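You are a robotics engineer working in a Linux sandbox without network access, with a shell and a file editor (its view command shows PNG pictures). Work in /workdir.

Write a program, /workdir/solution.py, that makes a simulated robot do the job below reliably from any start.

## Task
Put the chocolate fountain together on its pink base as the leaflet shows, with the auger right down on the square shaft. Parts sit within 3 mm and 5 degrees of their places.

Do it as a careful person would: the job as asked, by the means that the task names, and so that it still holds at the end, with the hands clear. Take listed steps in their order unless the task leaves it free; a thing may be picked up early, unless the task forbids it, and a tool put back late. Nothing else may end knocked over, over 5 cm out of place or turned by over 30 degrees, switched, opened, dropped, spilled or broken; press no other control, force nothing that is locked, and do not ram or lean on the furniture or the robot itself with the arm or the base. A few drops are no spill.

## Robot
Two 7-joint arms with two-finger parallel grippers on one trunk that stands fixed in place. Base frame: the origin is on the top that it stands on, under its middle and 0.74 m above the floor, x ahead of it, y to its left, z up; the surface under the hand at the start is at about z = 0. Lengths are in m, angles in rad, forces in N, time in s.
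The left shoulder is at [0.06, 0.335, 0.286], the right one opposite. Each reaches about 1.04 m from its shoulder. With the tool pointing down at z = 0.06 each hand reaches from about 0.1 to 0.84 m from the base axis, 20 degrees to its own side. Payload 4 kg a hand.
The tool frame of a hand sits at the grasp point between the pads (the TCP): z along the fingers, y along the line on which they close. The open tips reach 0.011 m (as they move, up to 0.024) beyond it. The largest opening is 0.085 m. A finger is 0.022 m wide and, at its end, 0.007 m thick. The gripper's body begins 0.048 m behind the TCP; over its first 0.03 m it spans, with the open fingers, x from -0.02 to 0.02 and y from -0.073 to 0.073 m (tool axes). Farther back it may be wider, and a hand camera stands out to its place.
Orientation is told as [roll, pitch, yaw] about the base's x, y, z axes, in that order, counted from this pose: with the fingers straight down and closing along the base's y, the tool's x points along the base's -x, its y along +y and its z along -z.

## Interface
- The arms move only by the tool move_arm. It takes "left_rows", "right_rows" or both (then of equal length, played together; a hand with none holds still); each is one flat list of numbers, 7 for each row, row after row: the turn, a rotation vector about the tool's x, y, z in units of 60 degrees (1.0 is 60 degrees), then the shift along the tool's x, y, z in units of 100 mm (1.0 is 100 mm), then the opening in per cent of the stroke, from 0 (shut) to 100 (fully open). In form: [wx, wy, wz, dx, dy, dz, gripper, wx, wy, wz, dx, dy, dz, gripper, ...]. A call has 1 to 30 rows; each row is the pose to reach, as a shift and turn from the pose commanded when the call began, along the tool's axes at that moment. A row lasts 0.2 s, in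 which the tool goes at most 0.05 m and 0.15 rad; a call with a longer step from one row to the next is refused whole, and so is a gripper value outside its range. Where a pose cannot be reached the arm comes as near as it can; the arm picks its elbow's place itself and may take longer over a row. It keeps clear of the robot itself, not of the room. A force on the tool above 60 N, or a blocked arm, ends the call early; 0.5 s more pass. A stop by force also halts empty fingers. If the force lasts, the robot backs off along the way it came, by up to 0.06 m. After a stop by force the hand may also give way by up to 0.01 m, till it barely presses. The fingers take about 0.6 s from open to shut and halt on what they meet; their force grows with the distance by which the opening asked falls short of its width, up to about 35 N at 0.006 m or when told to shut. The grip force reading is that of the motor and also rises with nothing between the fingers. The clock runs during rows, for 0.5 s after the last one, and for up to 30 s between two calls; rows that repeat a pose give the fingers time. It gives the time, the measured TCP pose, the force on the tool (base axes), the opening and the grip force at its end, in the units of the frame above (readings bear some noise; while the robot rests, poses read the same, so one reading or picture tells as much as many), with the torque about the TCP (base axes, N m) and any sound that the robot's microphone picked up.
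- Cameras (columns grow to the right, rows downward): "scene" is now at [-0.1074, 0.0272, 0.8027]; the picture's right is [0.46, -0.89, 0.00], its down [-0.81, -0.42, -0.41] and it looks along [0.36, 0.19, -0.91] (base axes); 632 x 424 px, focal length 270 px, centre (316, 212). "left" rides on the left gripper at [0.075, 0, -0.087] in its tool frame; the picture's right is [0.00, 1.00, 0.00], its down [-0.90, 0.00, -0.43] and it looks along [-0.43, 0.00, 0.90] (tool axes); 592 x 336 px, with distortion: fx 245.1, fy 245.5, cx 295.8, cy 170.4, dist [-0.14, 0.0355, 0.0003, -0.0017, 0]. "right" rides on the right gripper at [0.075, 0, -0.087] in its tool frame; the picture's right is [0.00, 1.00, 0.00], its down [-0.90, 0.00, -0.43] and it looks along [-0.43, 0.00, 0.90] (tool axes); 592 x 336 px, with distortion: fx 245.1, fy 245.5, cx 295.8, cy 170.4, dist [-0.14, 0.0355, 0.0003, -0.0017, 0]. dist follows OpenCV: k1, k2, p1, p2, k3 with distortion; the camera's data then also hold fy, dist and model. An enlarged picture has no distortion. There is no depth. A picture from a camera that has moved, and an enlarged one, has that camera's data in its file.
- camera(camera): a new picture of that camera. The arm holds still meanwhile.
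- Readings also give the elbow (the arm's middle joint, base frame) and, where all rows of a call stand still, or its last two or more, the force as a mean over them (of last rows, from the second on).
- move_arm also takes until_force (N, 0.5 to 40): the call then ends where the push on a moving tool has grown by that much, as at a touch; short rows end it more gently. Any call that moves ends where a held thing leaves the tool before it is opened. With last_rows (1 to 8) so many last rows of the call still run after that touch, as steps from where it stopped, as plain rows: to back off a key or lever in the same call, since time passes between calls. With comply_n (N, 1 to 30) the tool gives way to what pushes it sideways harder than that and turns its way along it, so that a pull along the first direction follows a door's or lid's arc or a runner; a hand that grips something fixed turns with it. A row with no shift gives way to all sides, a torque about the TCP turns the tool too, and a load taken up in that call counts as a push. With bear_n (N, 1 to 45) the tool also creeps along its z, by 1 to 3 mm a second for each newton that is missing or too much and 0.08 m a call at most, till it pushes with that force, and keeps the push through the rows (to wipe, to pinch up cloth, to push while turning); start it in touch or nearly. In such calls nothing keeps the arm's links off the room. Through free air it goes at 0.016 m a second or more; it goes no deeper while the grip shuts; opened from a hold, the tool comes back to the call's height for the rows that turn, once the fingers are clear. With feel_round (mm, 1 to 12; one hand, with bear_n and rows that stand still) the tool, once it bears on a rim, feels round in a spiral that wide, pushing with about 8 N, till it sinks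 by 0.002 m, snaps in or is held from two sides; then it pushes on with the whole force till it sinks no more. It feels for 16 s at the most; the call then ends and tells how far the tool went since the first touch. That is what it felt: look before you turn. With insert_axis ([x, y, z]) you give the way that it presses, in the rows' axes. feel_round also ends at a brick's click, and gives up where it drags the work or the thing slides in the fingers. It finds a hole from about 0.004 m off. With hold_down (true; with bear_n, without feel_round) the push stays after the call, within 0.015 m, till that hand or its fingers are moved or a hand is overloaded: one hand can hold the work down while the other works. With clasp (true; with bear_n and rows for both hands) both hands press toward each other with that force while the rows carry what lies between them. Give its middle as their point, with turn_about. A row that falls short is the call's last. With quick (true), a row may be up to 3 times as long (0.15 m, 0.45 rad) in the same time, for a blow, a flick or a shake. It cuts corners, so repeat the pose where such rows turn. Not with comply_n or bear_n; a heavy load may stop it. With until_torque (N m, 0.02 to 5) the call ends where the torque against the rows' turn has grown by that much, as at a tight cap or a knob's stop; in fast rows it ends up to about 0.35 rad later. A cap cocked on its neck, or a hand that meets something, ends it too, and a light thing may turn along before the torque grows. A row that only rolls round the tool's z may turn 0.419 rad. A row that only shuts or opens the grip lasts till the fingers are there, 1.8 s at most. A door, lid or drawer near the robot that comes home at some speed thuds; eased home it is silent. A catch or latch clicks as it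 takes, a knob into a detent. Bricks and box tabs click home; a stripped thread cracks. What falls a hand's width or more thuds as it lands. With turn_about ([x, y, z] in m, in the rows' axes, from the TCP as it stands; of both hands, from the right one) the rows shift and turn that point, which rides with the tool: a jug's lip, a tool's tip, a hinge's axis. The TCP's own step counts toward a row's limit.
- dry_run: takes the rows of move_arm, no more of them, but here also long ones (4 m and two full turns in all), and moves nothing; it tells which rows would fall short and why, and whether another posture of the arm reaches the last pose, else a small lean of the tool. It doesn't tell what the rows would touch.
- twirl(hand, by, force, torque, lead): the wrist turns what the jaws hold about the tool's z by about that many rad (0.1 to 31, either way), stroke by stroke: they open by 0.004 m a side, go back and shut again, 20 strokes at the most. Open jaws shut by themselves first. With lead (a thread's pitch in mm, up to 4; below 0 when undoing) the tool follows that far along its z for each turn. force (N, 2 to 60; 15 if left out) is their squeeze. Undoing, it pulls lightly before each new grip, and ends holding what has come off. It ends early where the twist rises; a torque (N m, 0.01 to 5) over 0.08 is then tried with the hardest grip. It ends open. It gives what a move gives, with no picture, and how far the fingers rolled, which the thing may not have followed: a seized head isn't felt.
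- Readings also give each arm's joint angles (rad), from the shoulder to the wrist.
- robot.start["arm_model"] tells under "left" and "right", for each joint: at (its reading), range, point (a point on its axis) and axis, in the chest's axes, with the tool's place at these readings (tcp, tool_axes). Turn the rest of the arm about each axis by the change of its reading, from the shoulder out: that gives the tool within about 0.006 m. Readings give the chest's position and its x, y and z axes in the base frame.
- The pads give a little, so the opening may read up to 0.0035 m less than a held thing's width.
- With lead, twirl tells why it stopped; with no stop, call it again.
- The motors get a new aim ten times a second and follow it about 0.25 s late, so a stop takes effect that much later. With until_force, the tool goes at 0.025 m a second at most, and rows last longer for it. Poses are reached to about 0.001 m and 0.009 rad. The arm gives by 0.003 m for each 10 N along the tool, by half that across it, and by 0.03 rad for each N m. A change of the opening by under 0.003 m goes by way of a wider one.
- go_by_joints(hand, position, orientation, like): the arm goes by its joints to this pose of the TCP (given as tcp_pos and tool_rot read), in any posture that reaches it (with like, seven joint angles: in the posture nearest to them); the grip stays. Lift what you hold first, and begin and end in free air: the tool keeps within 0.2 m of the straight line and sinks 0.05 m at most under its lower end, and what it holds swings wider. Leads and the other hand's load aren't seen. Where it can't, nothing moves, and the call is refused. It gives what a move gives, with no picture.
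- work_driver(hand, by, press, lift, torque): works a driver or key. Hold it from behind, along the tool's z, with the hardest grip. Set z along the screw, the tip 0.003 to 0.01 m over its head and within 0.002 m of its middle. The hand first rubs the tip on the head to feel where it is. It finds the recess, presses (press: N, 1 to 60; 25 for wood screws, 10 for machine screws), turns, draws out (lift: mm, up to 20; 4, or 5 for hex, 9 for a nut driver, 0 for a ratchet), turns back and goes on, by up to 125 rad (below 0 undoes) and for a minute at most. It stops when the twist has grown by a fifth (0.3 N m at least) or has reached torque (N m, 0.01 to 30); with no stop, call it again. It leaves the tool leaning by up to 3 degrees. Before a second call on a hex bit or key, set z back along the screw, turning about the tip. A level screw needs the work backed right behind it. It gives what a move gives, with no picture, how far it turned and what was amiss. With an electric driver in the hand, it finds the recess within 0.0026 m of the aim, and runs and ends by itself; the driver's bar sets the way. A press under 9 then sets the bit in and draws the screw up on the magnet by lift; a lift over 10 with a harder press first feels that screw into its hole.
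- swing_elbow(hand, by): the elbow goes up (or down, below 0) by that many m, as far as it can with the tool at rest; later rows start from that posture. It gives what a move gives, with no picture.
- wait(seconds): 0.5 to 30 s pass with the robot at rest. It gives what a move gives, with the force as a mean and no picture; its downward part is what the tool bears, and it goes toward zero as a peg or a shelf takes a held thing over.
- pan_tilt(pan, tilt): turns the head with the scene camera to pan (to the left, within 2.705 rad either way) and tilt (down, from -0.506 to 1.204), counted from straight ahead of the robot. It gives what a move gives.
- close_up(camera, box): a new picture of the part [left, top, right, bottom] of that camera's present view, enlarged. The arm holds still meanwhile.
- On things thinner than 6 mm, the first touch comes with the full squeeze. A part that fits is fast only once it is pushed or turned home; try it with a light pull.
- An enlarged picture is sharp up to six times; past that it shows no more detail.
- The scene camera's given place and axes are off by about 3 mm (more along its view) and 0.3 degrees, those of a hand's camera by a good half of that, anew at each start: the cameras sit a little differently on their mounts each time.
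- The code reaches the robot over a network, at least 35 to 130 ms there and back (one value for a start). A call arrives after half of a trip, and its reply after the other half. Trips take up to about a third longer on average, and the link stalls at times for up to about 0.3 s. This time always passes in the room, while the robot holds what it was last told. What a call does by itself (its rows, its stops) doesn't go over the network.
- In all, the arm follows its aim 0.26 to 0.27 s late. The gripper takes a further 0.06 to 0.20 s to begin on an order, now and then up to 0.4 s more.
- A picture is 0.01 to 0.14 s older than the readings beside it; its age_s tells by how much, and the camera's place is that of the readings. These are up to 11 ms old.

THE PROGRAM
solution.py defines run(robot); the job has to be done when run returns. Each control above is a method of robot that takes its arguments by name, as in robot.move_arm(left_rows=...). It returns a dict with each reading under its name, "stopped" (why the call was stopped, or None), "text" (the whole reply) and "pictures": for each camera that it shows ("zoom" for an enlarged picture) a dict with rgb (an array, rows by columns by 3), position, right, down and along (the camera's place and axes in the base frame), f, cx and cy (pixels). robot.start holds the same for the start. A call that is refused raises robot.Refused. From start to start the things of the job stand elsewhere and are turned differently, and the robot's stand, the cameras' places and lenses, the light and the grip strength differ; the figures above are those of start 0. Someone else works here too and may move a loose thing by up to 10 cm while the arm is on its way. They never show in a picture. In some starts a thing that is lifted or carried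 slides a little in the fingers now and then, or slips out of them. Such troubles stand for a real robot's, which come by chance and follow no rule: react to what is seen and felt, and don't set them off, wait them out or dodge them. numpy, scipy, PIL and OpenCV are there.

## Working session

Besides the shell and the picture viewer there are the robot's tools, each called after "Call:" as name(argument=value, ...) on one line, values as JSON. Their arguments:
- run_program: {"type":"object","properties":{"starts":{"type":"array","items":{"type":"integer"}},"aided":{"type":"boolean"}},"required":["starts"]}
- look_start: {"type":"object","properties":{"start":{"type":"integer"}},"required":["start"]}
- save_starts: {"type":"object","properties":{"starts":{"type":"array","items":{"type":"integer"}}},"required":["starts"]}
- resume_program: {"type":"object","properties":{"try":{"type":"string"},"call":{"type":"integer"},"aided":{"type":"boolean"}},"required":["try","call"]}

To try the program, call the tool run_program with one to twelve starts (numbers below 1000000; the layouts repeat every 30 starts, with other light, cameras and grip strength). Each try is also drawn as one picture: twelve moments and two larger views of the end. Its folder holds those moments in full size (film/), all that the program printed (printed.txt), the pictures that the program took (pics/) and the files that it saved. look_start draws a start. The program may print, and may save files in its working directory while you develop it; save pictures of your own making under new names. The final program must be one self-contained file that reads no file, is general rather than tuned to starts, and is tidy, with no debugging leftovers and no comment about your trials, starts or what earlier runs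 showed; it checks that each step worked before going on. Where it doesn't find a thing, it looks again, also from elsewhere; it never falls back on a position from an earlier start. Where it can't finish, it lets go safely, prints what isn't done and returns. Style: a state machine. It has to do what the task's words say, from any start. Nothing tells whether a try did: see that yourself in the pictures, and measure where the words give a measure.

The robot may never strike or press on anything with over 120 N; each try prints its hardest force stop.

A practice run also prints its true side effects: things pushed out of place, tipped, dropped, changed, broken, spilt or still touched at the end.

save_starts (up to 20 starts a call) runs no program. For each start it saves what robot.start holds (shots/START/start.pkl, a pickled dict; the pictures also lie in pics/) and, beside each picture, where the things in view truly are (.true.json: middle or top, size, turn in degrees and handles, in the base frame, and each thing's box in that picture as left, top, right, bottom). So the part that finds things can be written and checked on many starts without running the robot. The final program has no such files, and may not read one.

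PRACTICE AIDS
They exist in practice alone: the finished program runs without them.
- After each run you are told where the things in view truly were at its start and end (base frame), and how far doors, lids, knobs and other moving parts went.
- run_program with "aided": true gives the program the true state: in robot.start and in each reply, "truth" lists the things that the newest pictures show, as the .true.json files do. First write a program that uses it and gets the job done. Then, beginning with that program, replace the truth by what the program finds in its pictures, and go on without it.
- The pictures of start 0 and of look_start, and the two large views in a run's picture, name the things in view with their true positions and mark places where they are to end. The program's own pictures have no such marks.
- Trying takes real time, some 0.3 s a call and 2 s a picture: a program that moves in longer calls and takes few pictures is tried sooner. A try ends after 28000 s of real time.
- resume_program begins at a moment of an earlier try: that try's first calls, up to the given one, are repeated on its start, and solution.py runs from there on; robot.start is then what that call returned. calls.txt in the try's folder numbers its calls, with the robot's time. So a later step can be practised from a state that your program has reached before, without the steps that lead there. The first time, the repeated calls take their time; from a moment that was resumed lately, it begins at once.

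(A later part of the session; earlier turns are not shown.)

```bash
cd /workdir; cat src/h_eyes.py src/g_find.py
```

```text
class Eyes:
    """Finds the parts, measures them, and learns how the cameras sit on their mounts."""

    def __init__(self, rig, room):
        self.rig, self.room = rig, room

    def robot_balls(self):
        balls = [arm.balls(self.rig.joints(hand), self.rig.opening(hand)) for hand, arm in self.rig.arms.items()]
        balls += [(foot + np.outer((0.03, 0.1, 0.17, 0.24), UP), np.full(4, 0.058))
                  for foot in [arm.foot for arm in self.rig.arms.values()] + [0 * UP]]
        return map(np.concatenate, zip(*balls))

    def blocker(self, but=()):
        """A test of what the robot and the known things hide from an eye."""
        centres, radii = self.robot_balls()
        return lambda points, eye: self.room.hides(points, eye, but) | behind_balls(points, eye, centres, 0.85 * radii)

    def in_sight(self, camera, part, pose):
        """The share of a part that nothing hides from a camera."""
        view, points = self.rig.view(camera), carry(pose, part.skin)
        return (view.shows(points) & ~self.blocker((part,))(points, view.eye)).mean()

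    def sees(self, view, places):
        """At which places on the table a part would be in full view."""
        points = (places[:, None] + polar(0.025, np.arange(4) * np.pi / 2, 0.015)).reshape(-1, 3)
        return (view.shows(points) & ~self.blocker()(points, view.eye)).reshape(-1, 4).all(1)

    def explain(self, picture, stack=()):
        """Rules out what is known in a picture. On the stack only its own edges are ruled out."""
        room, grain = self.room, max(picture.eye[2], 0.15) / picture.focal[0]
        skins = {part: carry(pose, part.skin) for part, pose in room.poses.items()}
        skins = {part: skin for part, skin in skins.items() if picture.shows(skin, -100).any()}
        heap = picture.cover(*(skins[part] for part in stack if part in skins))
        known = picture.cover(*(skin for part, skin in skins.items() if part not in stack))
        table = grid((room.far - TABLE_DEPTH + 0.01, room.ends[0] + 0.01), (room.far - 0.01, room.ends[1] - 0.01), 0.01)
        board = carry(room.leaflet, room.LEAFLET)
        known |= picture.cover(board) if picture.faces(board).all() else 0
        for centre, radius in zip(*self.robot_balls()):
            if picture.faces(centre) and picture.shows(centre, -300):
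                pixel = picture.project(centre).astype(int).tolist()
                cv2.circle(known, pixel, int(0.9 * radius / picture.grain(centre)), 1, -1)
        lines = np.zeros_like(known)
        for part in stack:
            points = carry(room.poses[part], part.edges(local(room.poses[part], picture.eye)[0], grain)[0])
            points = points[picture.shows(points) & ~room.hides(points, picture.eye, (part,))]
            lines[tuple(np.rint(picture.project(points)).astype(int).T[::-1])] = 1
        known, heap, lines = (cv2.dilate(mask, np.ones((int(width / grain) | 1,) * 2))
                              for mask, width in ((known, 0.006), (heap, 0.006), (lines, 0.003)))
        picture.novel = np.float32(1 - (known | lines))
        picture.unknown = (1 - picture.green) * (1 - (known | heap)) * picture.cover(table[picture.shows(table, -50)])
        picture.green[(known | heap) > 0] = 0.5
        return picture

    def zoom(self, camera, part, pose, reach):
        """An enlarged picture of all that lies within reach of a part's pose."""
        points = carry(pose, part.skin)[:, None] + reach * np.vstack([np.eye(3), -np.eye(3)])
        return self.rig.zoom(camera, points.reshape(-1, 3))

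    def fitter(self, camera, part, pose, reach):
        return Fitter(self.zoom(camera, part, pose, reach), part, pose, self.blocker((part,)))

    def standing(self, camera, part, pose, reach):
        fit = self.fitter(camera, part, pose, reach).standing(pose, reach)
        return fit if fit.sound() else None

    def refit(self, camera, part, pose, reach):
        """Fits a loose part afresh, whether it stands on the table or lies anyhow."""
        if lean_of(pose) < DEG and pose[2, 3] < 0.01:
            return self.standing(camera, part, pose, reach)
        fit = tumbled([self.fitter(camera, part, pose, 0.01)], pose, 0.002, 0.02)
        return fit if fit.worth() > 0.3 else None

    def free_places(self, low, high, step):
        """Points between two corners that are on the table and clear of the known things."""
        far, ends = self.room.far, self.room.ends
        places = grid(np.maximum(low, (far - TABLE_DEPTH, ends[0])), np.minimum(high, (far, ends[1])), step)
        return places[self.room.distance(places + 0.01 * UP) > 0.005]

    def tiles(self):
        cuts = np.linspace(*self.room.ends, 4)
        return [self.free_places((near, low), (far, high), 0.003)
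                for near, far in ((-1, 0.27), (0.27, 1)) for low, high in zip(cuts, cuts[1:])]

    def scan(self, camera, tiles, fallen):
        """Enters the missing parts that it clearly sees standing on some tiles, and gives leads to the others."""
        room, guesses, views, leads = self.room, [], [], []
        for places in filter(len, tiles):
            picture = self.rig.zoom(camera, np.vstack([places, places + AUGER.height * UP]))
            views.append((picture, places))
            for part in room.missing():
                poses = on_table(picture, part, places, (0,))
                poses = poses[~self.blocker()(part.middle(poses), picture.eye)]
                poses, scores = peaks(part, poses, spot(picture, part, poses), 3, 0.025)
                guesses += [(score, part, pose) for pose, score in zip(poses, scores)]
        for score, part, pose in sorted(guesses, key=lambda guess: -guess[0]):
            doubts = [lead for lead in leads if lead.part is part or apart(lead.pose, pose) < 0.02]
            if score > 0.3 and part in room.lost and len(doubts) < 2 and not room.clashes(part, pose):
                fit = self.standing(camera, part, pose, 0.015 if part is STABILISER else 0.006)
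                if fit and fit.match > 0.6:
                    room.enter(part, fit.pose)
                elif fit:
                    leads.append(Lead(1 + fit.match, part, part.middle(fit.pose), pose=fit.pose))
        for picture, places in views if fallen else ():
            self.explain(picture)
            for part in room.missing():
                poses, scores = home_in([picture], part, on_table(picture, part, places, RESTS[part]), False)
                if len(poses) and scores[0] > 0.33:
                    leads.append(Lead(scores[0], part, part.middle(poses[0])))
        return leads

    def rummage(self, lead, views):
        """The best fit of a part where a lead points, in views from several sides."""
        part, pool = lead.part, []
        for picture, _ in views:
            poses = lead.strewn()
            poses = peaks(part, poses, spot(picture, part, poses, 3.5 * MM), 100, 0.015)[0]
            poses = scatter(part, poses, 60, 0.004, True)
            depths = RANDOM.normal(0, 0.003 + 0.1 * np.ptp(lead.heights), (len(poses), 1))
            pool.append(shifted(poses, unit(picture.eye - part.middle(poses)) * depths))
        poses = home_in([picture for picture, _ in views], part, np.concatenate(pool), True)[0]
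        fitters = [Fitter(picture, part, poses[0], hidden) for picture, hidden in views]
        fits = [tumbled(fitters, pose, 0.02, 0.3) for pose in poses]
        return max(fits, key=lambda fit: fit.worth() * (part.lowest(fit.pose) > -0.012))

    def askew(self, part, seat):
        """The best fit, in the head camera, of a part that leans with its foot still in its seat."""
        fitter = self.fitter("scene", part, seat, 0.03)
        poses = frame(seat[:3, 3], leaning(15 * DEG * RANDOM.random(20000)))
        poses = poses[np.argsort(-spot(fitter.picture, part, poses))[:12]]
        return max((tumbled([fitter], pose, 0.002, 0.02) for pose in poses), key=Fit.worth)

    def gone(self, parts):
        """Those of some parts that the head camera no longer sees standing in their places."""
        poses = self.room.poses
        parts = [part for part in parts
                 if lean_of(poses[part]) < DEG and self.in_sight("scene", part, poses[part]) > 0.7]
        if not parts:
            return []
        picture = self.rig.zoom("scene", np.vstack([carry(poses[part], 1.3 * part.skin) for part in parts]))
        nearby = grid((-0.008, -0.008), (0.008, 0.008), 0.002)
        doubted = [part for part in parts if spot(picture, part, shifted(poses[part], nearby)).max() < 0.4]
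        return [part for part in doubted
                if self.fitter("scene", part, poses[part], 0.01).standing(poses[part], 0.01).match < 0.25]

    def move(self, stack, start, end):
        """Enters that the stack has gone over the table as one of its parts did."""
        spin = about_z(wrap(yaw_of(end) - yaw_of(start), np.pi / 2))
        change = frame((end[:3, 3] - spin @ start[:3, 3]) * (1, 1, 0), spin)
        self.room.poses.update({part: change @ self.room.poses[part] for part in stack})

    def stack(self, stack):
        """Where the head camera sees the stack's widest part, at its place or within a hand's length of it."""
        part, poses = stack[:2][-1], self.room.poses
        start = poses[part]
        fit = self.standing("scene", part, start, 0.008)
        if fit and fit.match > 0.5:
            return fit.pose
        tries = shifted(start, grid((-0.13, -0.13), (0.13, 0.13), 0.003))
        for pose, score in zip(*peaks(part, tries, spot(self.zoom("scene", part, start, 0.13), part, tries), 3, 0.025)):
            self.move(stack, start, pose)
            fit = score > 0.3 and self.standing("scene", part, poses[part], 0.006)
            self.move(stack, poses[part], start)
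            if fit and fit.match > 0.5 and fit.cover > 0.45:
                return fit.pose
        return None

    def stray_pink(self):
        """The area round the base's place that has its colour, and that nothing known accounts for."""
        pose = self.room.poses[BASE]
        picture = self.explain(self.zoom("scene", BASE, pose, 0.13))
        return (picture.novel * (picture.hue < PINK)).sum() * picture.grain(pose[:3, 3]) ** 2

    def held(self, hand, part, grasp):
        """The part's fit in the fingers, in which it may have slid down a little."""
        pose = self.rig.tool(hand) @ np.linalg.inv(grasp)
        fitter = self.fitter(hand, part, pose, SAG)
        slides = np.arange({AUGER: 1, TOWER: 5}.get(part, 3)) * 0.005
        fits = [fitter.standing(shifted(pose, -slide * UP), 0.002) for slide in slides]
        best = np.argmax([fit.match for fit in fits] - 10 * slides)
        slid = (fits[best].rise - MM) * pose[:3, 2] - slides[best] * UP
        if fits[best].match > min(0.55, fits[0].match + 0.12) and np.linalg.norm(slid) > 0.0025:
            return fitter.standing(shifted(pose, slid), 0.002)
        return fits[0]

    def shift_scene(self, by):
        """Corrects the head camera's place, and with it the places of the things that it has found."""
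        self.rig.mounts["scene"][:3] += by @ self.rig.view("scene").given[:3, :3]
        self.room.poses.update({part: shifted(pose, by) for part, pose in self.room.poses.items()})

    def calibrate(self, camera, fits):
        """Finds the mount that makes all fits of one standing part agree. Gives its pose and the worst misfit."""
        start = frame(fits[0].pose[:3, 3] * (1, 1, 0), fits[0].pose[:3, :3])

        def misses(guess):
            for fit in fits:
                fit.picture.set_mount(guess[:6])
                pose = frame(start[:3, 3] + np.append(guess[6:], 0), fit.pose[:3, :3])
                yield fit.misses(pose) * fit.picture.grain(pose[:3, 3])

        def residuals(guess):
            return np.concatenate([miss / (0.07 * MM * np.sqrt(len(miss))) for miss in misses(guess)]
                                  + [guess[:6] / np.repeat((0.002, 0.003), 3)])

        best = least_squares(residuals, np.zeros(8), x_scale=MM, max_nfev=8).x
        self.rig.mounts[camera] = best[:6]
        return shifted(start, np.append(best[6:], 0)), max(np.sqrt((miss ** 2).mean()) for miss in misses(best))


# ---------------------------------------------------------------- finding things

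RANDOM = np.random.default_rng(1)
TABLE_DEPTH = 0.8
PINK = -0.34         # hues under this are the base's


def grid(low, high, step):
    """Points on the table top between two corners."""
    x, y = np.meshgrid(*(np.arange(start, end + 1e-9, step) for start, end in zip(low, high)))
    return np.stack([x.ravel(), y.ravel(), np.zeros(x.size)], -1)


def find_table(picture):
    """The table's two ends and its far edge."""
    places = grid((0.0, -1.0), (0.9, 1.0), 0.01)
    green = places[(picture.table_at(places) > 0.5) & picture.shows(places)]
    if len(green) < 1500:
        return None
    ys, along = np.unique(green[:, 1].round(2), return_counts=True)
    xs, across = np.unique(green[:, 0].round(2), return_counts=True)
    return (ys[along > 12].min(), ys[along > 12].max()), xs[across > 20].max()


def find_leaflet(picture, room):
    """The pose of the leaflet's stand, from the outline of its board and of its floor plate."""
    front, top, back = room.LEAFLET[:3] * (0, 1, 1)
    side, share = np.array([0.21, 0, 0]), np.linspace(0.06, 0.94, 7)[:, None]
    points, ways, outward = [], [], []
    for end in (top, back):
        rise = unit(end - front)
        for start, stop, out in ((front - side, front + side, -rise), (end - side, end + side, rise),
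                                 (front - side, end - side, -unit(side)), (front + side, end + side, unit(side))):
            points += list(start + share * (stop - start))
            ways += [unit(stop - start)] * len(share)
            outward += [out] * len(share)
    points, ways, outward = map(np.array, (points, ways, outward))

    def ranked(poses, width):
        outside, inside = (picture.table_at(carry(poses, points + way * outward)) for way in (width, -width))
        edges = Edges(picture, 1, 0.5 + width / 0.008).agreement(*picture.trace(poses, points, ways))
        scores = (outside - inside + edges).mean(-1)
        return poses[np.argsort(-scores)], scores.max()

    places = grid((0.05, room.ends[0] + 0.1), (room.far, room.ends[1] - 0.1), 0.015)
    places = places[picture.table_at(places) < 0.5]
    poses = upright(places[:, :1], places[:, 1:2], 0, np.arange(0, 360, 5) * DEG).reshape(-1, 4, 4)
    poses = poses[picture.table_at(carry(poses, grid((-0.18, -0.07), (0.18, 0.07), 0.07))).mean(-1) < 0.15]
    if not len(poses):
        return None
    ticks = np.linspace(-1, 1, 7)
    nudges = upright(*(v.ravel() for v in np.meshgrid(ticks * 0.01, ticks * 0.01, 0, ticks * 3 * DEG)))
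    poses, score = ranked((ranked(poses, 0.016)[0][:12, None] @ nudges).reshape(-1, 4, 4), 0.006)
    return poses[0] if score > 0.4 else None


@lru_cache(None)
def template(part, slant, spin, distance):
    """A part's edges for an eye on the x side, and points just inside and just outside its outline."""
    eye = polar(distance * np.sin(slant), spin, distance * np.cos(slant) + part.height / 2)
    points, ways, ribbed = part.edges(eye, 2.5 * MM)
    points, ways = points @ about_z(spin), ways @ about_z(spin)
    outward = polar(1, np.linspace(0, 2 * np.pi, 16, endpoint=False), 0) @ turn((0, slant, 0)).T
    rim = points[(outward @ points.T).argmax(1)]
    rim, outward = np.vstack([rim, (rim + np.roll(rim, 1, 0)) / 2]), np.vstack([outward, outward])
    kinds = [np.flatnonzero(~ribbed)] + [np.flatnonzero(ribbed)] * (part in SLIM)
    kept = np.concatenate([kind[np.linspace(0, len(kind) - 1, min(len(kind), 90 // len(kinds))).astype(int)]
                           for kind in kinds])
    core = polar(0.004, np.arange(12) * 2.4, np.linspace(0.1, 0.8, 12) * part.height)
    return points[kept], ways[kept], core if part in SLIM else rim - 0.005 * outward, rim + 0.005 * outward


def spot(picture, part, poses, grain=1.5 * MM):
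    """How well the part would explain the picture in each of some poses."""
    middles, scores = part.middle(poses), np.zeros(len(poses))
    if not len(poses):
        return scores
    edges = Edges(picture, picture.grain(middles.mean(0)) / grain, 0.8)
    brightness = picture.tones.mean(-1)
    sights = ((picture.eye - middles)[:, None] @ poses[:, :3, :3])[:, 0]
    distance = 2 ** np.round(np.log2(np.linalg.norm(sights, axis=1).mean()))
    spins = np.arctan2(sights[:, 1], sights[:, 0])
    aspects = 6 * np.rint(np.arccos(unit(sights)[:, 2]) / 0.08)
    aspects += np.rint(6 * spins / part.period) % 6 if part in SLIM else 0
    for aspect in np.unique(aspects):
        points, ways, inner, outer = template(part, aspect // 6 * 0.08, aspect % 6 * part.period / 6, distance)
        alike = np.flatnonzero(aspects == aspect)
        for chosen in np.array_split(alike, len(alike) // 500 + 1):
            facing = poses[chosen] @ upright(0, 0, 0, spins[chosen])
            within, without = (np.moveaxis(picture.project(carry(facing, v)), -1, 0) for v in (inner, outer))
            agreement = edges.agreement(*picture.trace(facing, points, ways)).mean(1)
            if part is STABILISER:
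                agreement += np.clip(lookup(brightness, *without).mean(1) - lookup(brightness, *within).mean(1), 0, 0.6)
            if part is BASE:
                agreement *= np.clip(1 + 5 * (PINK - lookup(picture.hue, *within).mean(1)), 0, 1)
            filled, alone = 1 - lookup(picture.green, *within).mean(1), lookup(picture.green, *without).mean(1)
            scores[chosen] = (agreement + 0.3 * filled) * (0.4 + 0.6 * alone)
    return scores


def peaks(part, poses, scores, count, spacing):
    """The best poses that differ from each other by some spacing, and their scores."""
    best = np.argsort(-scores)[:5000]
    marks, found = np.hstack([part.middle(poses[best]), poses[best, :3, 2] * part.size]), []
    while len(found) < count and len(best):
        found.append(best[0])
        far = np.linalg.norm(marks - marks[0], axis=1) > spacing
        best, marks = best[far], marks[far]
    return poses[found], scores[found]


def leaning(leans):
    """Axes that lean by these angles, turned at random about the vertical and about themselves."""
    yaws, spins = RANDOM.uniform(0, 2 * np.pi, (2, len(leans)))
    return about_z(yaws) @ turn(np.outer(leans, (0, 1, 0))) @ about_z(spins)


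def on_table(picture, part, places, leans):
    """Poses of a part at rest on the table that would cover those places where the picture shows something unknown."""
    middles = places + UP * min(part.radius, part.height / 2)
    middles = middles[picture.shows(middles, 8)]
    core = middles[:, None] + polar(part.radius * np.linspace(0.2, 0.7, 5), np.arange(5) * 2.4, 0)
    middles = middles[lookup(picture.unknown, *np.moveaxis(picture.project(core), -1, 0)).mean(1) > 0.15]
    if not len(middles):
        return np.zeros((0, 4, 4))
    counts = [min(len(middles) * (1 + int(500 * part.height * np.sin(lean * DEG) ** 2)), 60000) for lean in leans]
    axes = leaning(np.repeat(leans, counts) * DEG)
    middles = np.resize(RANDOM.permutation(middles), (len(axes), 3))
    sights = picture.eye - middles
    return part.placed(middles + sights * ((part.stature(axes) - middles[:, 2]) / sights[:, 2])[:, None], axes)


@dataclass
class Lead:
    """A hint that a part is within reach of a centre, its lowest point between two heights, or stands in a pose."""
    score: float
    part: Part
    centre: np.ndarray
    reach: float = 0.04
    heights: tuple = (0, 0.005)
    pose: np.ndarray = None

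    def strewn(self, count=60000):
        """Random poses that agree with the hint."""
        axes = leaning(np.where(RANDOM.random(count) < 0.3, RANDOM.choice(RESTS[self.part], count) * DEG,
                                np.arccos(RANDOM.uniform(-1, 1, count))))
        around = polar(self.reach * RANDOM.random(count) ** 0.7, RANDOM.uniform(0, 2 * np.pi, count),
                       RANDOM.uniform(*self.heights, count) + self.part.stature(axes))
        return self.part.placed(self.centre * (1, 1, 0) + around, axes)


def settled(part, pose):
    """The pose at rest on the table if the given one is nearly that, else the given one."""
    changes = np.array(RESTS[part]) * DEG - lean_of(pose)
    change = changes[abs(changes).argmin()]
    if abs(change) > 6 * DEG or part.lowest(pose) > 0.01:
        return pose
    axes = turn(unit(np.cross(UP, pose[:3, 2])) * change) @ pose[:3, :3]
    return part.placed(np.append(part.middle(pose)[:2], part.stature(axes)), axes)


def scatter(part, poses, count, spread, loose):
    """Each pose and so many others near it: in any way if the part is loose, else only along the table."""
    poses = np.repeat(poses, count, 0)
    shares = RANDOM.random((len(poses), 1)) ** 0.7 * (np.arange(len(poses)) % count > 0)[:, None]
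    shifts, swings, spins = shares * RANDOM.normal(0, spread, (3, len(poses), 3))
    axes = turn(swings / part.size * (loose, loose, 1)) @ poses[:, :3, :3] @ about_z(spins[:, 0] * part.period / 0.012)
    return part.placed(part.middle(poses) + shifts * (1, 1, loose), axes)


def home_in(pictures, part, poses, loose):
    """The few poses, near the given ones, that explain some pictures best, and their scores."""
    for grain, kept in ((3, 80), (2.5, 50), (2, 25), (1.2, 10), (1, 6)):
        scores = np.mean([spot(picture, part, poses, grain * MM) for picture in pictures], 0)
        poses, scores = peaks(part, poses, scores, kept, 0.012)
        if grain > 1 and len(poses):
            poses = scatter(part, poses, 130, 1.3 * grain * MM, loose)
    return poses, scores
```

```bash
cd /workdir; cat src/a_base.py src/b_parts.py
```

```text
"""Put the chocolate fountain together on its pink base, in the leaflet's order.

Every part is a solid of revolution with a few ribs, so it is found and measured by fitting the
edges of its model to the pictures. A planner picks hand, grasp and posture for each part, and a
state machine fetches it, lowers it by touch and checks that it sits.
Lengths are in m and angles in rad; only the parts' drawings are written in mm.
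"""
from collections import Counter
from contextlib import suppress
from dataclasses import dataclass, replace
from functools import lru_cache

import cv2
import numpy as np
from scipy.optimize import least_squares
from scipy.sparse.csgraph import shortest_path
from scipy.spatial.transform import Rotation

MM = 1e-3
DEG = np.pi / 180
HANDS = ("left", "right")
UP = np.array([0.0, 0.0, 1.0])
FINGERS_DOWN = np.diag([-1.0, 1.0, -1.0])


def other(hand):
    return HANDS[1 - HANDS.index(hand)]


class GiveUp(Exception):
    """The job cannot go on."""


class Dropped(Exception):
    """The part has left the fingers."""


# ---------------------------------------------------------------- frames

def turn(vector):
    """Rotation matrices for rotation vectors of any leading shape."""
    vector = np.asarray(vector, float)
    return Rotation.from_rotvec(vector.reshape(-1, 3)).as_matrix().reshape(vector.shape + (3,))


def turn_of(matrix):
    return Rotation.from_matrix(matrix.reshape(-1, 3, 3)).as_rotvec().reshape(matrix.shape[:-1])


def about_z(angle):
    return turn(np.multiply.outer(angle, UP))


def frame(place=(0, 0, 0), axes=np.eye(3)):
    place, axes = np.asarray(place, float), np.asarray(axes, float)
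    pose = np.zeros(np.broadcast_shapes(place.shape[:-1], axes.shape[:-2]) + (4, 4))
    pose[..., :3, :3], pose[..., :3, 3], pose[..., 3, 3] = axes, place, 1
    return pose


def upright(x, y, z=0.0, yaw=0.0):
    return frame(np.stack(np.broadcast_arrays(x, y, z), -1), about_z(yaw))


def shifted(pose, by):
    return frame(pose[..., :3, 3] + by, pose[..., :3, :3])


def carry(pose, points):
    return points @ np.swapaxes(pose[..., :3, :3], -1, -2) + pose[..., None, :3, 3]


def local(pose, points):
    return (points - pose[..., None, :3, 3]) @ pose[..., :3, :3]


def blend(start, end, share):
    """The pose that lies the given share of the way from one pose to another."""
    swing = turn_of(start[:3, :3].T @ end[:3, :3])
    return frame(start[:3, 3] + np.multiply.outer(share, end[:3, 3] - start[:3, 3]),
                 start[:3, :3] @ turn(np.multiply.outer(share, swing)))


def yaw_of(pose):
    return np.arctan2(pose[..., 1, 0] - pose[..., 0, 1], pose[..., 0, 0] + pose[..., 1, 1])


def lean_of(pose):
    return np.arccos(np.clip(pose[2, 2], -1, 1))


def apart(one, other):
    return np.linalg.norm(one[:2, 3] - other[:2, 3])


def offset(one, other):
    """How far and by what angle two poses differ."""
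    return np.linalg.norm(one[:3, 3] - other[:3, 3]), np.linalg.norm(turn_of(one[:3, :3].T @ other[:3, :3]))


def wrap(angle, period=2 * np.pi):
    return (angle + period / 2) % period - period / 2


def unit(vectors):
    return vectors / (np.linalg.norm(vectors, axis=-1, keepdims=True) + 1e-12)


def polar(radius, angle, height):
    return np.stack(np.broadcast_arrays(radius * np.cos(angle), radius * np.sin(angle), height), -1)


# ---------------------------------------------------------------- the parts

CELL = 0.25      # mm, the grain of a part's section map
AURA = 130       # mm, how far round a part its distances are tabled


def lookup(image, columns, rows):
    return image[np.clip(rows + 0.5, 0, image.shape[0] - 1).astype(np.int32),
                 np.clip(columns + 0.5, 0, image.shape[1] - 1).astype(np.int32)]


def stroke(corners, step=1.0):
    """Points along a line through the corners (mm), and its direction at each."""
    corners = np.asarray(corners, float)
    points, ways = [], []
    for start, end in zip(corners, corners[1:]):
        count = max(1, round(np.linalg.norm(end - start) / step))
        points.append(start + np.outer((np.arange(count) + 0.5) / count, end - start))
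        ways.append(np.tile(unit(end - start), (count, 1)))
    return np.vstack(points), np.vstack(ways)


def section_map(outline, size):
    cells = np.zeros(size, np.uint8)
    cv2.fillPoly(cells, [np.round((np.array(outline) / CELL - 0.5) * 16).astype(np.int32)], 1, shift=4)
    return cells.astype(bool)


@dataclass
class Ribs:
    """What breaks a part's roundness: count equal features, with the edges of one of them."""
    count: int
    lines: list
    section: list = None
    covers: object = None


@dataclass(eq=False)
class Part:
    """A solid of revolution: its half section (r, z), the circles and walls that show as edges."""
    name: str
    section: list
    rings: list
    walls: list
    ribs: Ribs = None

    def __post_init__(self):
        self.corners = corners = np.array(self.section + (self.ribs and self.ribs.section or []), float)
        self.radius, self.height = corners.max(0) * MM
        self.size = max(self.radius, self.height / 2)
        self.period = 2 * np.pi / self.ribs.count if self.ribs else 0.0
        size = (corners.max(0)[::-1] / CELL + 2).astype(int)
        self.body = section_map(self.section, size)
        self.rib_body = section_map(self.ribs.section, size) if self.ribs and self.ribs.section else None
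        air = np.ones((round(self.height / MM) + 2 * AURA, round(self.radius / MM) + AURA), np.uint8)
        for outline in filter(None, (self.section, self.ribs and self.ribs.section)):
            cv2.fillPoly(air, [np.rint(np.add(outline, (0, AURA))).astype(np.int32)], 0)
        self.aura = cv2.distanceTransform(air, cv2.DIST_L2, cv2.DIST_MASK_PRECISE) * MM
        hull = cv2.approxPolyDP(cv2.convexHull(corners.astype(np.float32)), 2, True)[:, 0]
        self.skin = np.vstack([polar(r, np.linspace(0, 2 * np.pi, 1 + int(r / 4.5), endpoint=False), z)
                               for r, z in np.vstack([hull, stroke(np.vstack([hull, hull[:1]]), 40)[0]])]) * MM

    def middle(self, pose):
        return pose[..., :3, 3] + pose[..., :3, 2] * self.height / 2

    def placed(self, middles, axes):
        return frame(middles - axes[..., 2] * self.height / 2, axes)

    def stature(self, axes):
        """How high the middle is above the lowest point."""
        r, z = self.corners.T * MM
        return (np.hypot(axes[..., 2, :1], axes[..., 2, 1:2]) * r - axes[..., 2, 2:] * (z - self.height / 2)).max(-1)

    def lowest(self, pose):
        return self.middle(pose)[2] - self.stature(pose[:3, :3])

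    def distance(self, points):
        """How far points in the part's frame are from it, with its ribs taken as going all round."""
        return lookup(self.aura, np.hypot(points[..., 0], points[..., 1]) / MM, points[..., 2] / MM + AURA)

    def contains(self, points):
        x, y, z = np.moveaxis(points / MM, -1, 0)
        r = np.hypot(x, y)
        row, column = np.floor(z / CELL).astype(int), (r / CELL).astype(int)
        near = (row >= 0) & (row < self.body.shape[0]) & (column < self.body.shape[1])
        inside = np.zeros(r.shape, bool)
        inside[near] = self.body[row[near], column[near]]
        if self.rib_body is not None:
            near[near] = self.rib_body[row[near], column[near]]
            inside[near] |= self.ribs.covers(r[near], wrap(np.arctan2(y[near], x[near]), self.period), z[near])
        return inside

    def hides(self, points, eye, skip=0.0):
        """Whether the part stands between points and an eye, all in its own frame."""
        way = unit(eye - points)
        flat = np.maximum((way[:, :2] ** 2).sum(1), 1e-9)
        middle = -(points[:, :2] * way[:, :2]).sum(1) / flat
        spread = middle ** 2 - ((points[:, :2] ** 2).sum(1) - self.radius ** 2) / flat
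        half = np.sqrt(np.maximum(spread, 0))
        ends = np.sort((np.array([[0], [self.height]]) - points[:, 2]) / (way[:, 2] + 1e-9), 0)
        first = np.maximum(np.maximum(middle - half, ends[0]), skip)
        last = np.minimum(middle + half, ends[1])
        hidden = np.zeros(len(points), bool)
        rays = np.flatnonzero((spread > 0) & (last > first))
        if len(rays):
            steps = np.linspace(first[rays], last[rays], int((last - first)[rays].max() / (0.8 * MM)) + 2)
            hidden[rays] = self.contains(points[rays] + steps[..., None] * way[rays]).any(0)
        return hidden

    def edges(self, eye, step):
        """The edge points that an eye sees, their directions, and which belong to the ribs."""
        step, (x, y, z) = step / MM, eye / MM
        points, ways = [], []
        for r, height in self.rings:
            angle = np.linspace(0, 2 * np.pi, max(10, int(2 * np.pi * r / step)), endpoint=False)
            points.append(polar(r, angle, height))
            ways.append(polar(1, angle + np.pi / 2, 0))
        for wall in self.walls:
            at, along = stroke(wall, step)
            cosine = (at[:, 0] + along[:, 0] * (z - at[:, 1]) / along[:, 1]) / (np.hypot(x, y) + 1e-9)
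            at, along, cosine = (v[abs(cosine) < 1] for v in (at, along, cosine))
            for side in (1, -1):
                angle = np.arctan2(y, x) + side * np.arccos(cosine)
                points.append(polar(at[:, 0], angle, at[:, 1]))
                ways.append(polar(along[:, 0], angle, along[:, 1]))
        round_count = sum(map(len, points))
        for line in self.ribs.lines if self.ribs else ():
            at, along = stroke(line, step)
            for axes in about_z(np.arange(self.ribs.count) * self.period):
                points.append(at @ axes.T)
                ways.append(along @ axes.T)
        points, ways = np.vstack(points) * MM, np.vstack(ways)
        ribbed = np.arange(len(points)) >= round_count
        sight = unit(eye - points)
        across = np.cross(sight, ways)
        aside = 0.45 * MM * unit(across)
        seen = ~(self.hides(points + aside, eye, 0.7 * MM) & self.hides(points - aside, eye, 0.7 * MM))
        seen &= np.linalg.norm(across, axis=1) > 0.25
        return points[seen], ways[seen], ribbed[seen]


def arc(radius, half, height, count=4):
    return list(polar(radius, np.linspace(-half, half, count), height))


def tier(name, rim, collar, bore, top):
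    shoulder = top - 12
    angle = np.linspace(0, 87, 13) * DEG
    dome = list(zip(collar + (rim - collar) * np.cos(angle), 2 + (shoulder - 1.5) * np.sin(angle)))
    section = [(rim, 0), *dome, (collar, shoulder), (collar, top),
               (bore, top), (bore, shoulder - 1.5), (rim - 12, 10), (rim - 2, 0)]
    return Part(name, section, [(rim, 0), (collar, top), (bore, top), (bore, shoulder - 1.5)],
                [dome, [(collar, shoulder), (collar, top)]])


def shaft():
    lines = [[(4, 4, 69), (4, 4, 81)], [(4, -4, 81), (4, 4, 81), (2.2, 2.2, 84), (2.2, -2.2, 84)]]
    return Ribs(4, lines, [(0, 69), (5.7, 69), (5.7, 81), (3.1, 84), (0, 84)],
                lambda r, angle, z: r * np.cos(angle) < np.interp(z, (81, 84), (4, 2.2)))


def lugs(inner=26.3, outer=30.3, half=15 * DEG, foot=2.6, top=19.5):
    lines = [arc(outer, half, top), arc(inner, half, top)]
    for side in (half, -half):
        lines += [polar(np.array([outer, outer, inner, inner]), side, np.array([foot, top, top, foot]))]
    return Ribs(4, lines, [(inner, foot), (outer, foot), (outer, top), (inner, top)],
                lambda r, angle, z: abs(angle) < half)


def flight(turns, radius=13.0):
    """Points on the upper face of the auger's flight, so many turns on from its upper end."""
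    return polar(radius, (2 * turns + 1) * np.pi, 132 + 17.2 * turns)


def flights(thick=1.2):
    edge = flight(np.linspace(-6.5, 0, 200))
    foot, top = edge[0, 2] - thick, edge[-1, 2]
    return Ribs(1, [edge, edge - thick * UP, flight(0, np.array([5, 13]))],
                [(4, foot), (13, foot), (13, top), (4, top)],
                lambda r, angle, z: (flight(angle / (2 * np.pi) - 0.5)[..., 2] - z) % 17.2 < thick)


def windows(radius=24.7, size=4.5, height=7.0):
    angle = np.linspace(0, 2 * np.pi, 11)
    return Ribs(4, [polar(radius, size * np.cos(angle) / radius, height + size * np.sin(angle))])


def fins(half=1.1):
    section = [(7.5, 0), (19.5, 0), (21.5, 3), (21.5, 4.5), (7.5, 7.5)]
    lines = [[(r, side, z) for r, z in section] for side in (half, -half)]
    return Ribs(6, lines + [[(21.5, -half, 4), (21.5, half, 4)]], section,
                lambda r, angle, z: r * abs(np.sin(angle)) < half)


BASE = Part("base",
            [(0, 0), (70, 0), (70, 8), (66.2, 50), (60, 56.4), (8.8, 56.4), (8.8, 68), (7.4, 69.4), (0, 69.4)],
            [(66.2, 50), (60, 56.4), (8.8, 56.4), (7.4, 69.4)],
            [[(70, 8), (66.2, 50)], [(8.8, 56.4), (8.8, 68)]], shaft())
BASIN = Part("basin",
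             [(9.3, 0), (68, 0), (82.7, 35.8), (79.7, 35.8), (66, 2.6), (12.4, 2.6), (12.4, 11.7), (9.3, 11.7)],
             [(82.7, 35.8), (79.7, 35.8), (68, 0), (66, 2.6), (12.4, 11.7), (9.3, 11.7)],
             [[(68, 0), (82.7, 35.8)]], lugs())
AUGER = Part("auger",
             [(0, 0), (13, 0), (13, 3), (8.8, 4), (8.8, 17), (4.7, 18), (4.7, 139), (2.6, 143), (2.6, 164),
              (1.2, 166), (0, 166)],
             [(13, 0), (13, 3), (2.6, 164), (1.2, 166)],
             [[(8.8, 4), (8.8, 17)], [(4.7, 18), (4.7, 139), (2.6, 143), (2.6, 164)]], flights())
STOREYS = [(24.7, 0, 62), (22.7, 62, 96), (20.3, 96, 129), (18.0, 129, 155)]
TOWER = Part("tower",
             [(15, 0)] + [(r, z) for r, low, high in STOREYS for z in (low, high - 1)] + [(17.3, 155), (15, 155)],
             [(24.7, 0), (15, 155), (17.3, 155)] + [(r, high - 1) for r, low, high in STOREYS[:3]],
             [[(r, low), (r, high - 1)] for r, low, high in STOREYS], windows())
LARGE = tier("large tier", 58.1, 26.4, 23.3, 35)
MIDDLE = tier("middle tier", 47.6, 23.9, 20.9, 32)
SMALL = tier("small tier", 36.6, 21.4, 18.4, 29)
CROWN = Part("crown",
             [(18.5, 0), (21.8, 0), (21.8, 9.5), (24.9, 12.6), (27.6, 28), (25, 28), (22.3, 11.5), (14.4, 11.5),
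              (14.4, 9.5), (18.5, 9.5)],
             [(27.6, 28), (25, 28), (22.3, 11.5), (14.4, 11.5), (21.8, 0), (24.9, 12.6)],
             [[(21.8, 0), (21.8, 9.5)], [(24.9, 12.6), (27.6, 28)]])
STABILISER = Part("stabiliser",
                  [(0, 0), (8, 0), (8, 29.5), (4.5, 33), (0, 33)],
                  [(8, 29.5), (4.5, 33)],
                  [[(8, 0), (8, 29.5)]], fins())
SLIM = (AUGER, STABILISER)
PARTS = (BASE, BASIN, AUGER, TOWER, LARGE, MIDDLE, SMALL, CROWN, STABILISER)

# The leans (degrees) in which a part can come to rest on the table.
RESTS = dict.fromkeys(PARTS, (0, 180)) | {AUGER: (0, 90), TOWER: (0, 90, 180), CROWN: (0, 78, 180),
                                          STABILISER: (0, 114, 180)}


@dataclass(frozen=True)
class Step:
    """One step of the leaflet. Lengths are in mm; seat and entry are heights of the part's foot above the table."""
    part: Part
    seat: float          # where it ends
    entry: float         # where it begins to slip over what is there already
    run: float           # the last stretch above its seat, on which it has nothing to catch on
    play: float          # how far it may be aimed off the middle of what it goes on
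    width: float         # between the fingers
    fingertip: float     # the fingers' lowest point above its foot
    tilts: tuple         # the least, the best and the greatest angle (degrees) between fingers and axis
    steady: float        # the lean (degrees) from which it still falls back on its foot
    waists: tuple        # heights and widths at which it can be pinched when it has fallen over
    slack: float = 30    # by how much the fingers open wider on their way to it

    @property
    def spread(self):
        return min(STROKE, (self.width + self.slack) * MM)


STEPS = (Step(BASIN, 56.4, 84, 8, 0.8, 59.5, 6.5, (0, 0, 45), 30, ()),
         Step(AUGER, 69.4, 84, 5, 1.5, 26, 103, (0, 0, 90), 0, ((75, 26), (114, 26), (40, 26))),
         Step(TOWER, 59.7, 235.4, 11, 1.5, 36, 131, (0, 0, 90), 0, ((79, 45.4), (112, 40.6), (42, 49.4), (142, 36))),
         Step(LARGE, 100, 235.4, 18, 0.6, 52.5, 24.5, (56, 62, 70), 55, ((31, 52.5),)),
         Step(MIDDLE, 138, 235.4, 18, 0.6, 47.5, 21.5, (46, 55, 70), 55, ((28, 47.5),)),
         Step(SMALL, 172.5, 235.4, 18, 0.6, 42.5, 18.5, (0, 0, 65), 50, ((25, 42.5), (1.5, 73.2))),
         Step(CROWN, 205, 235.4, 6, 0.5, 55.4, 12, (0, 0, 65), 38, ((26, 55.4), (5, 43.6))),
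         Step(STABILISER, 218, 235.4, 8, 1.2, 16, 18, (0, 0, 65), 30, ((23, 16),)))
STEP_OF = {step.part: step for step in STEPS}
```

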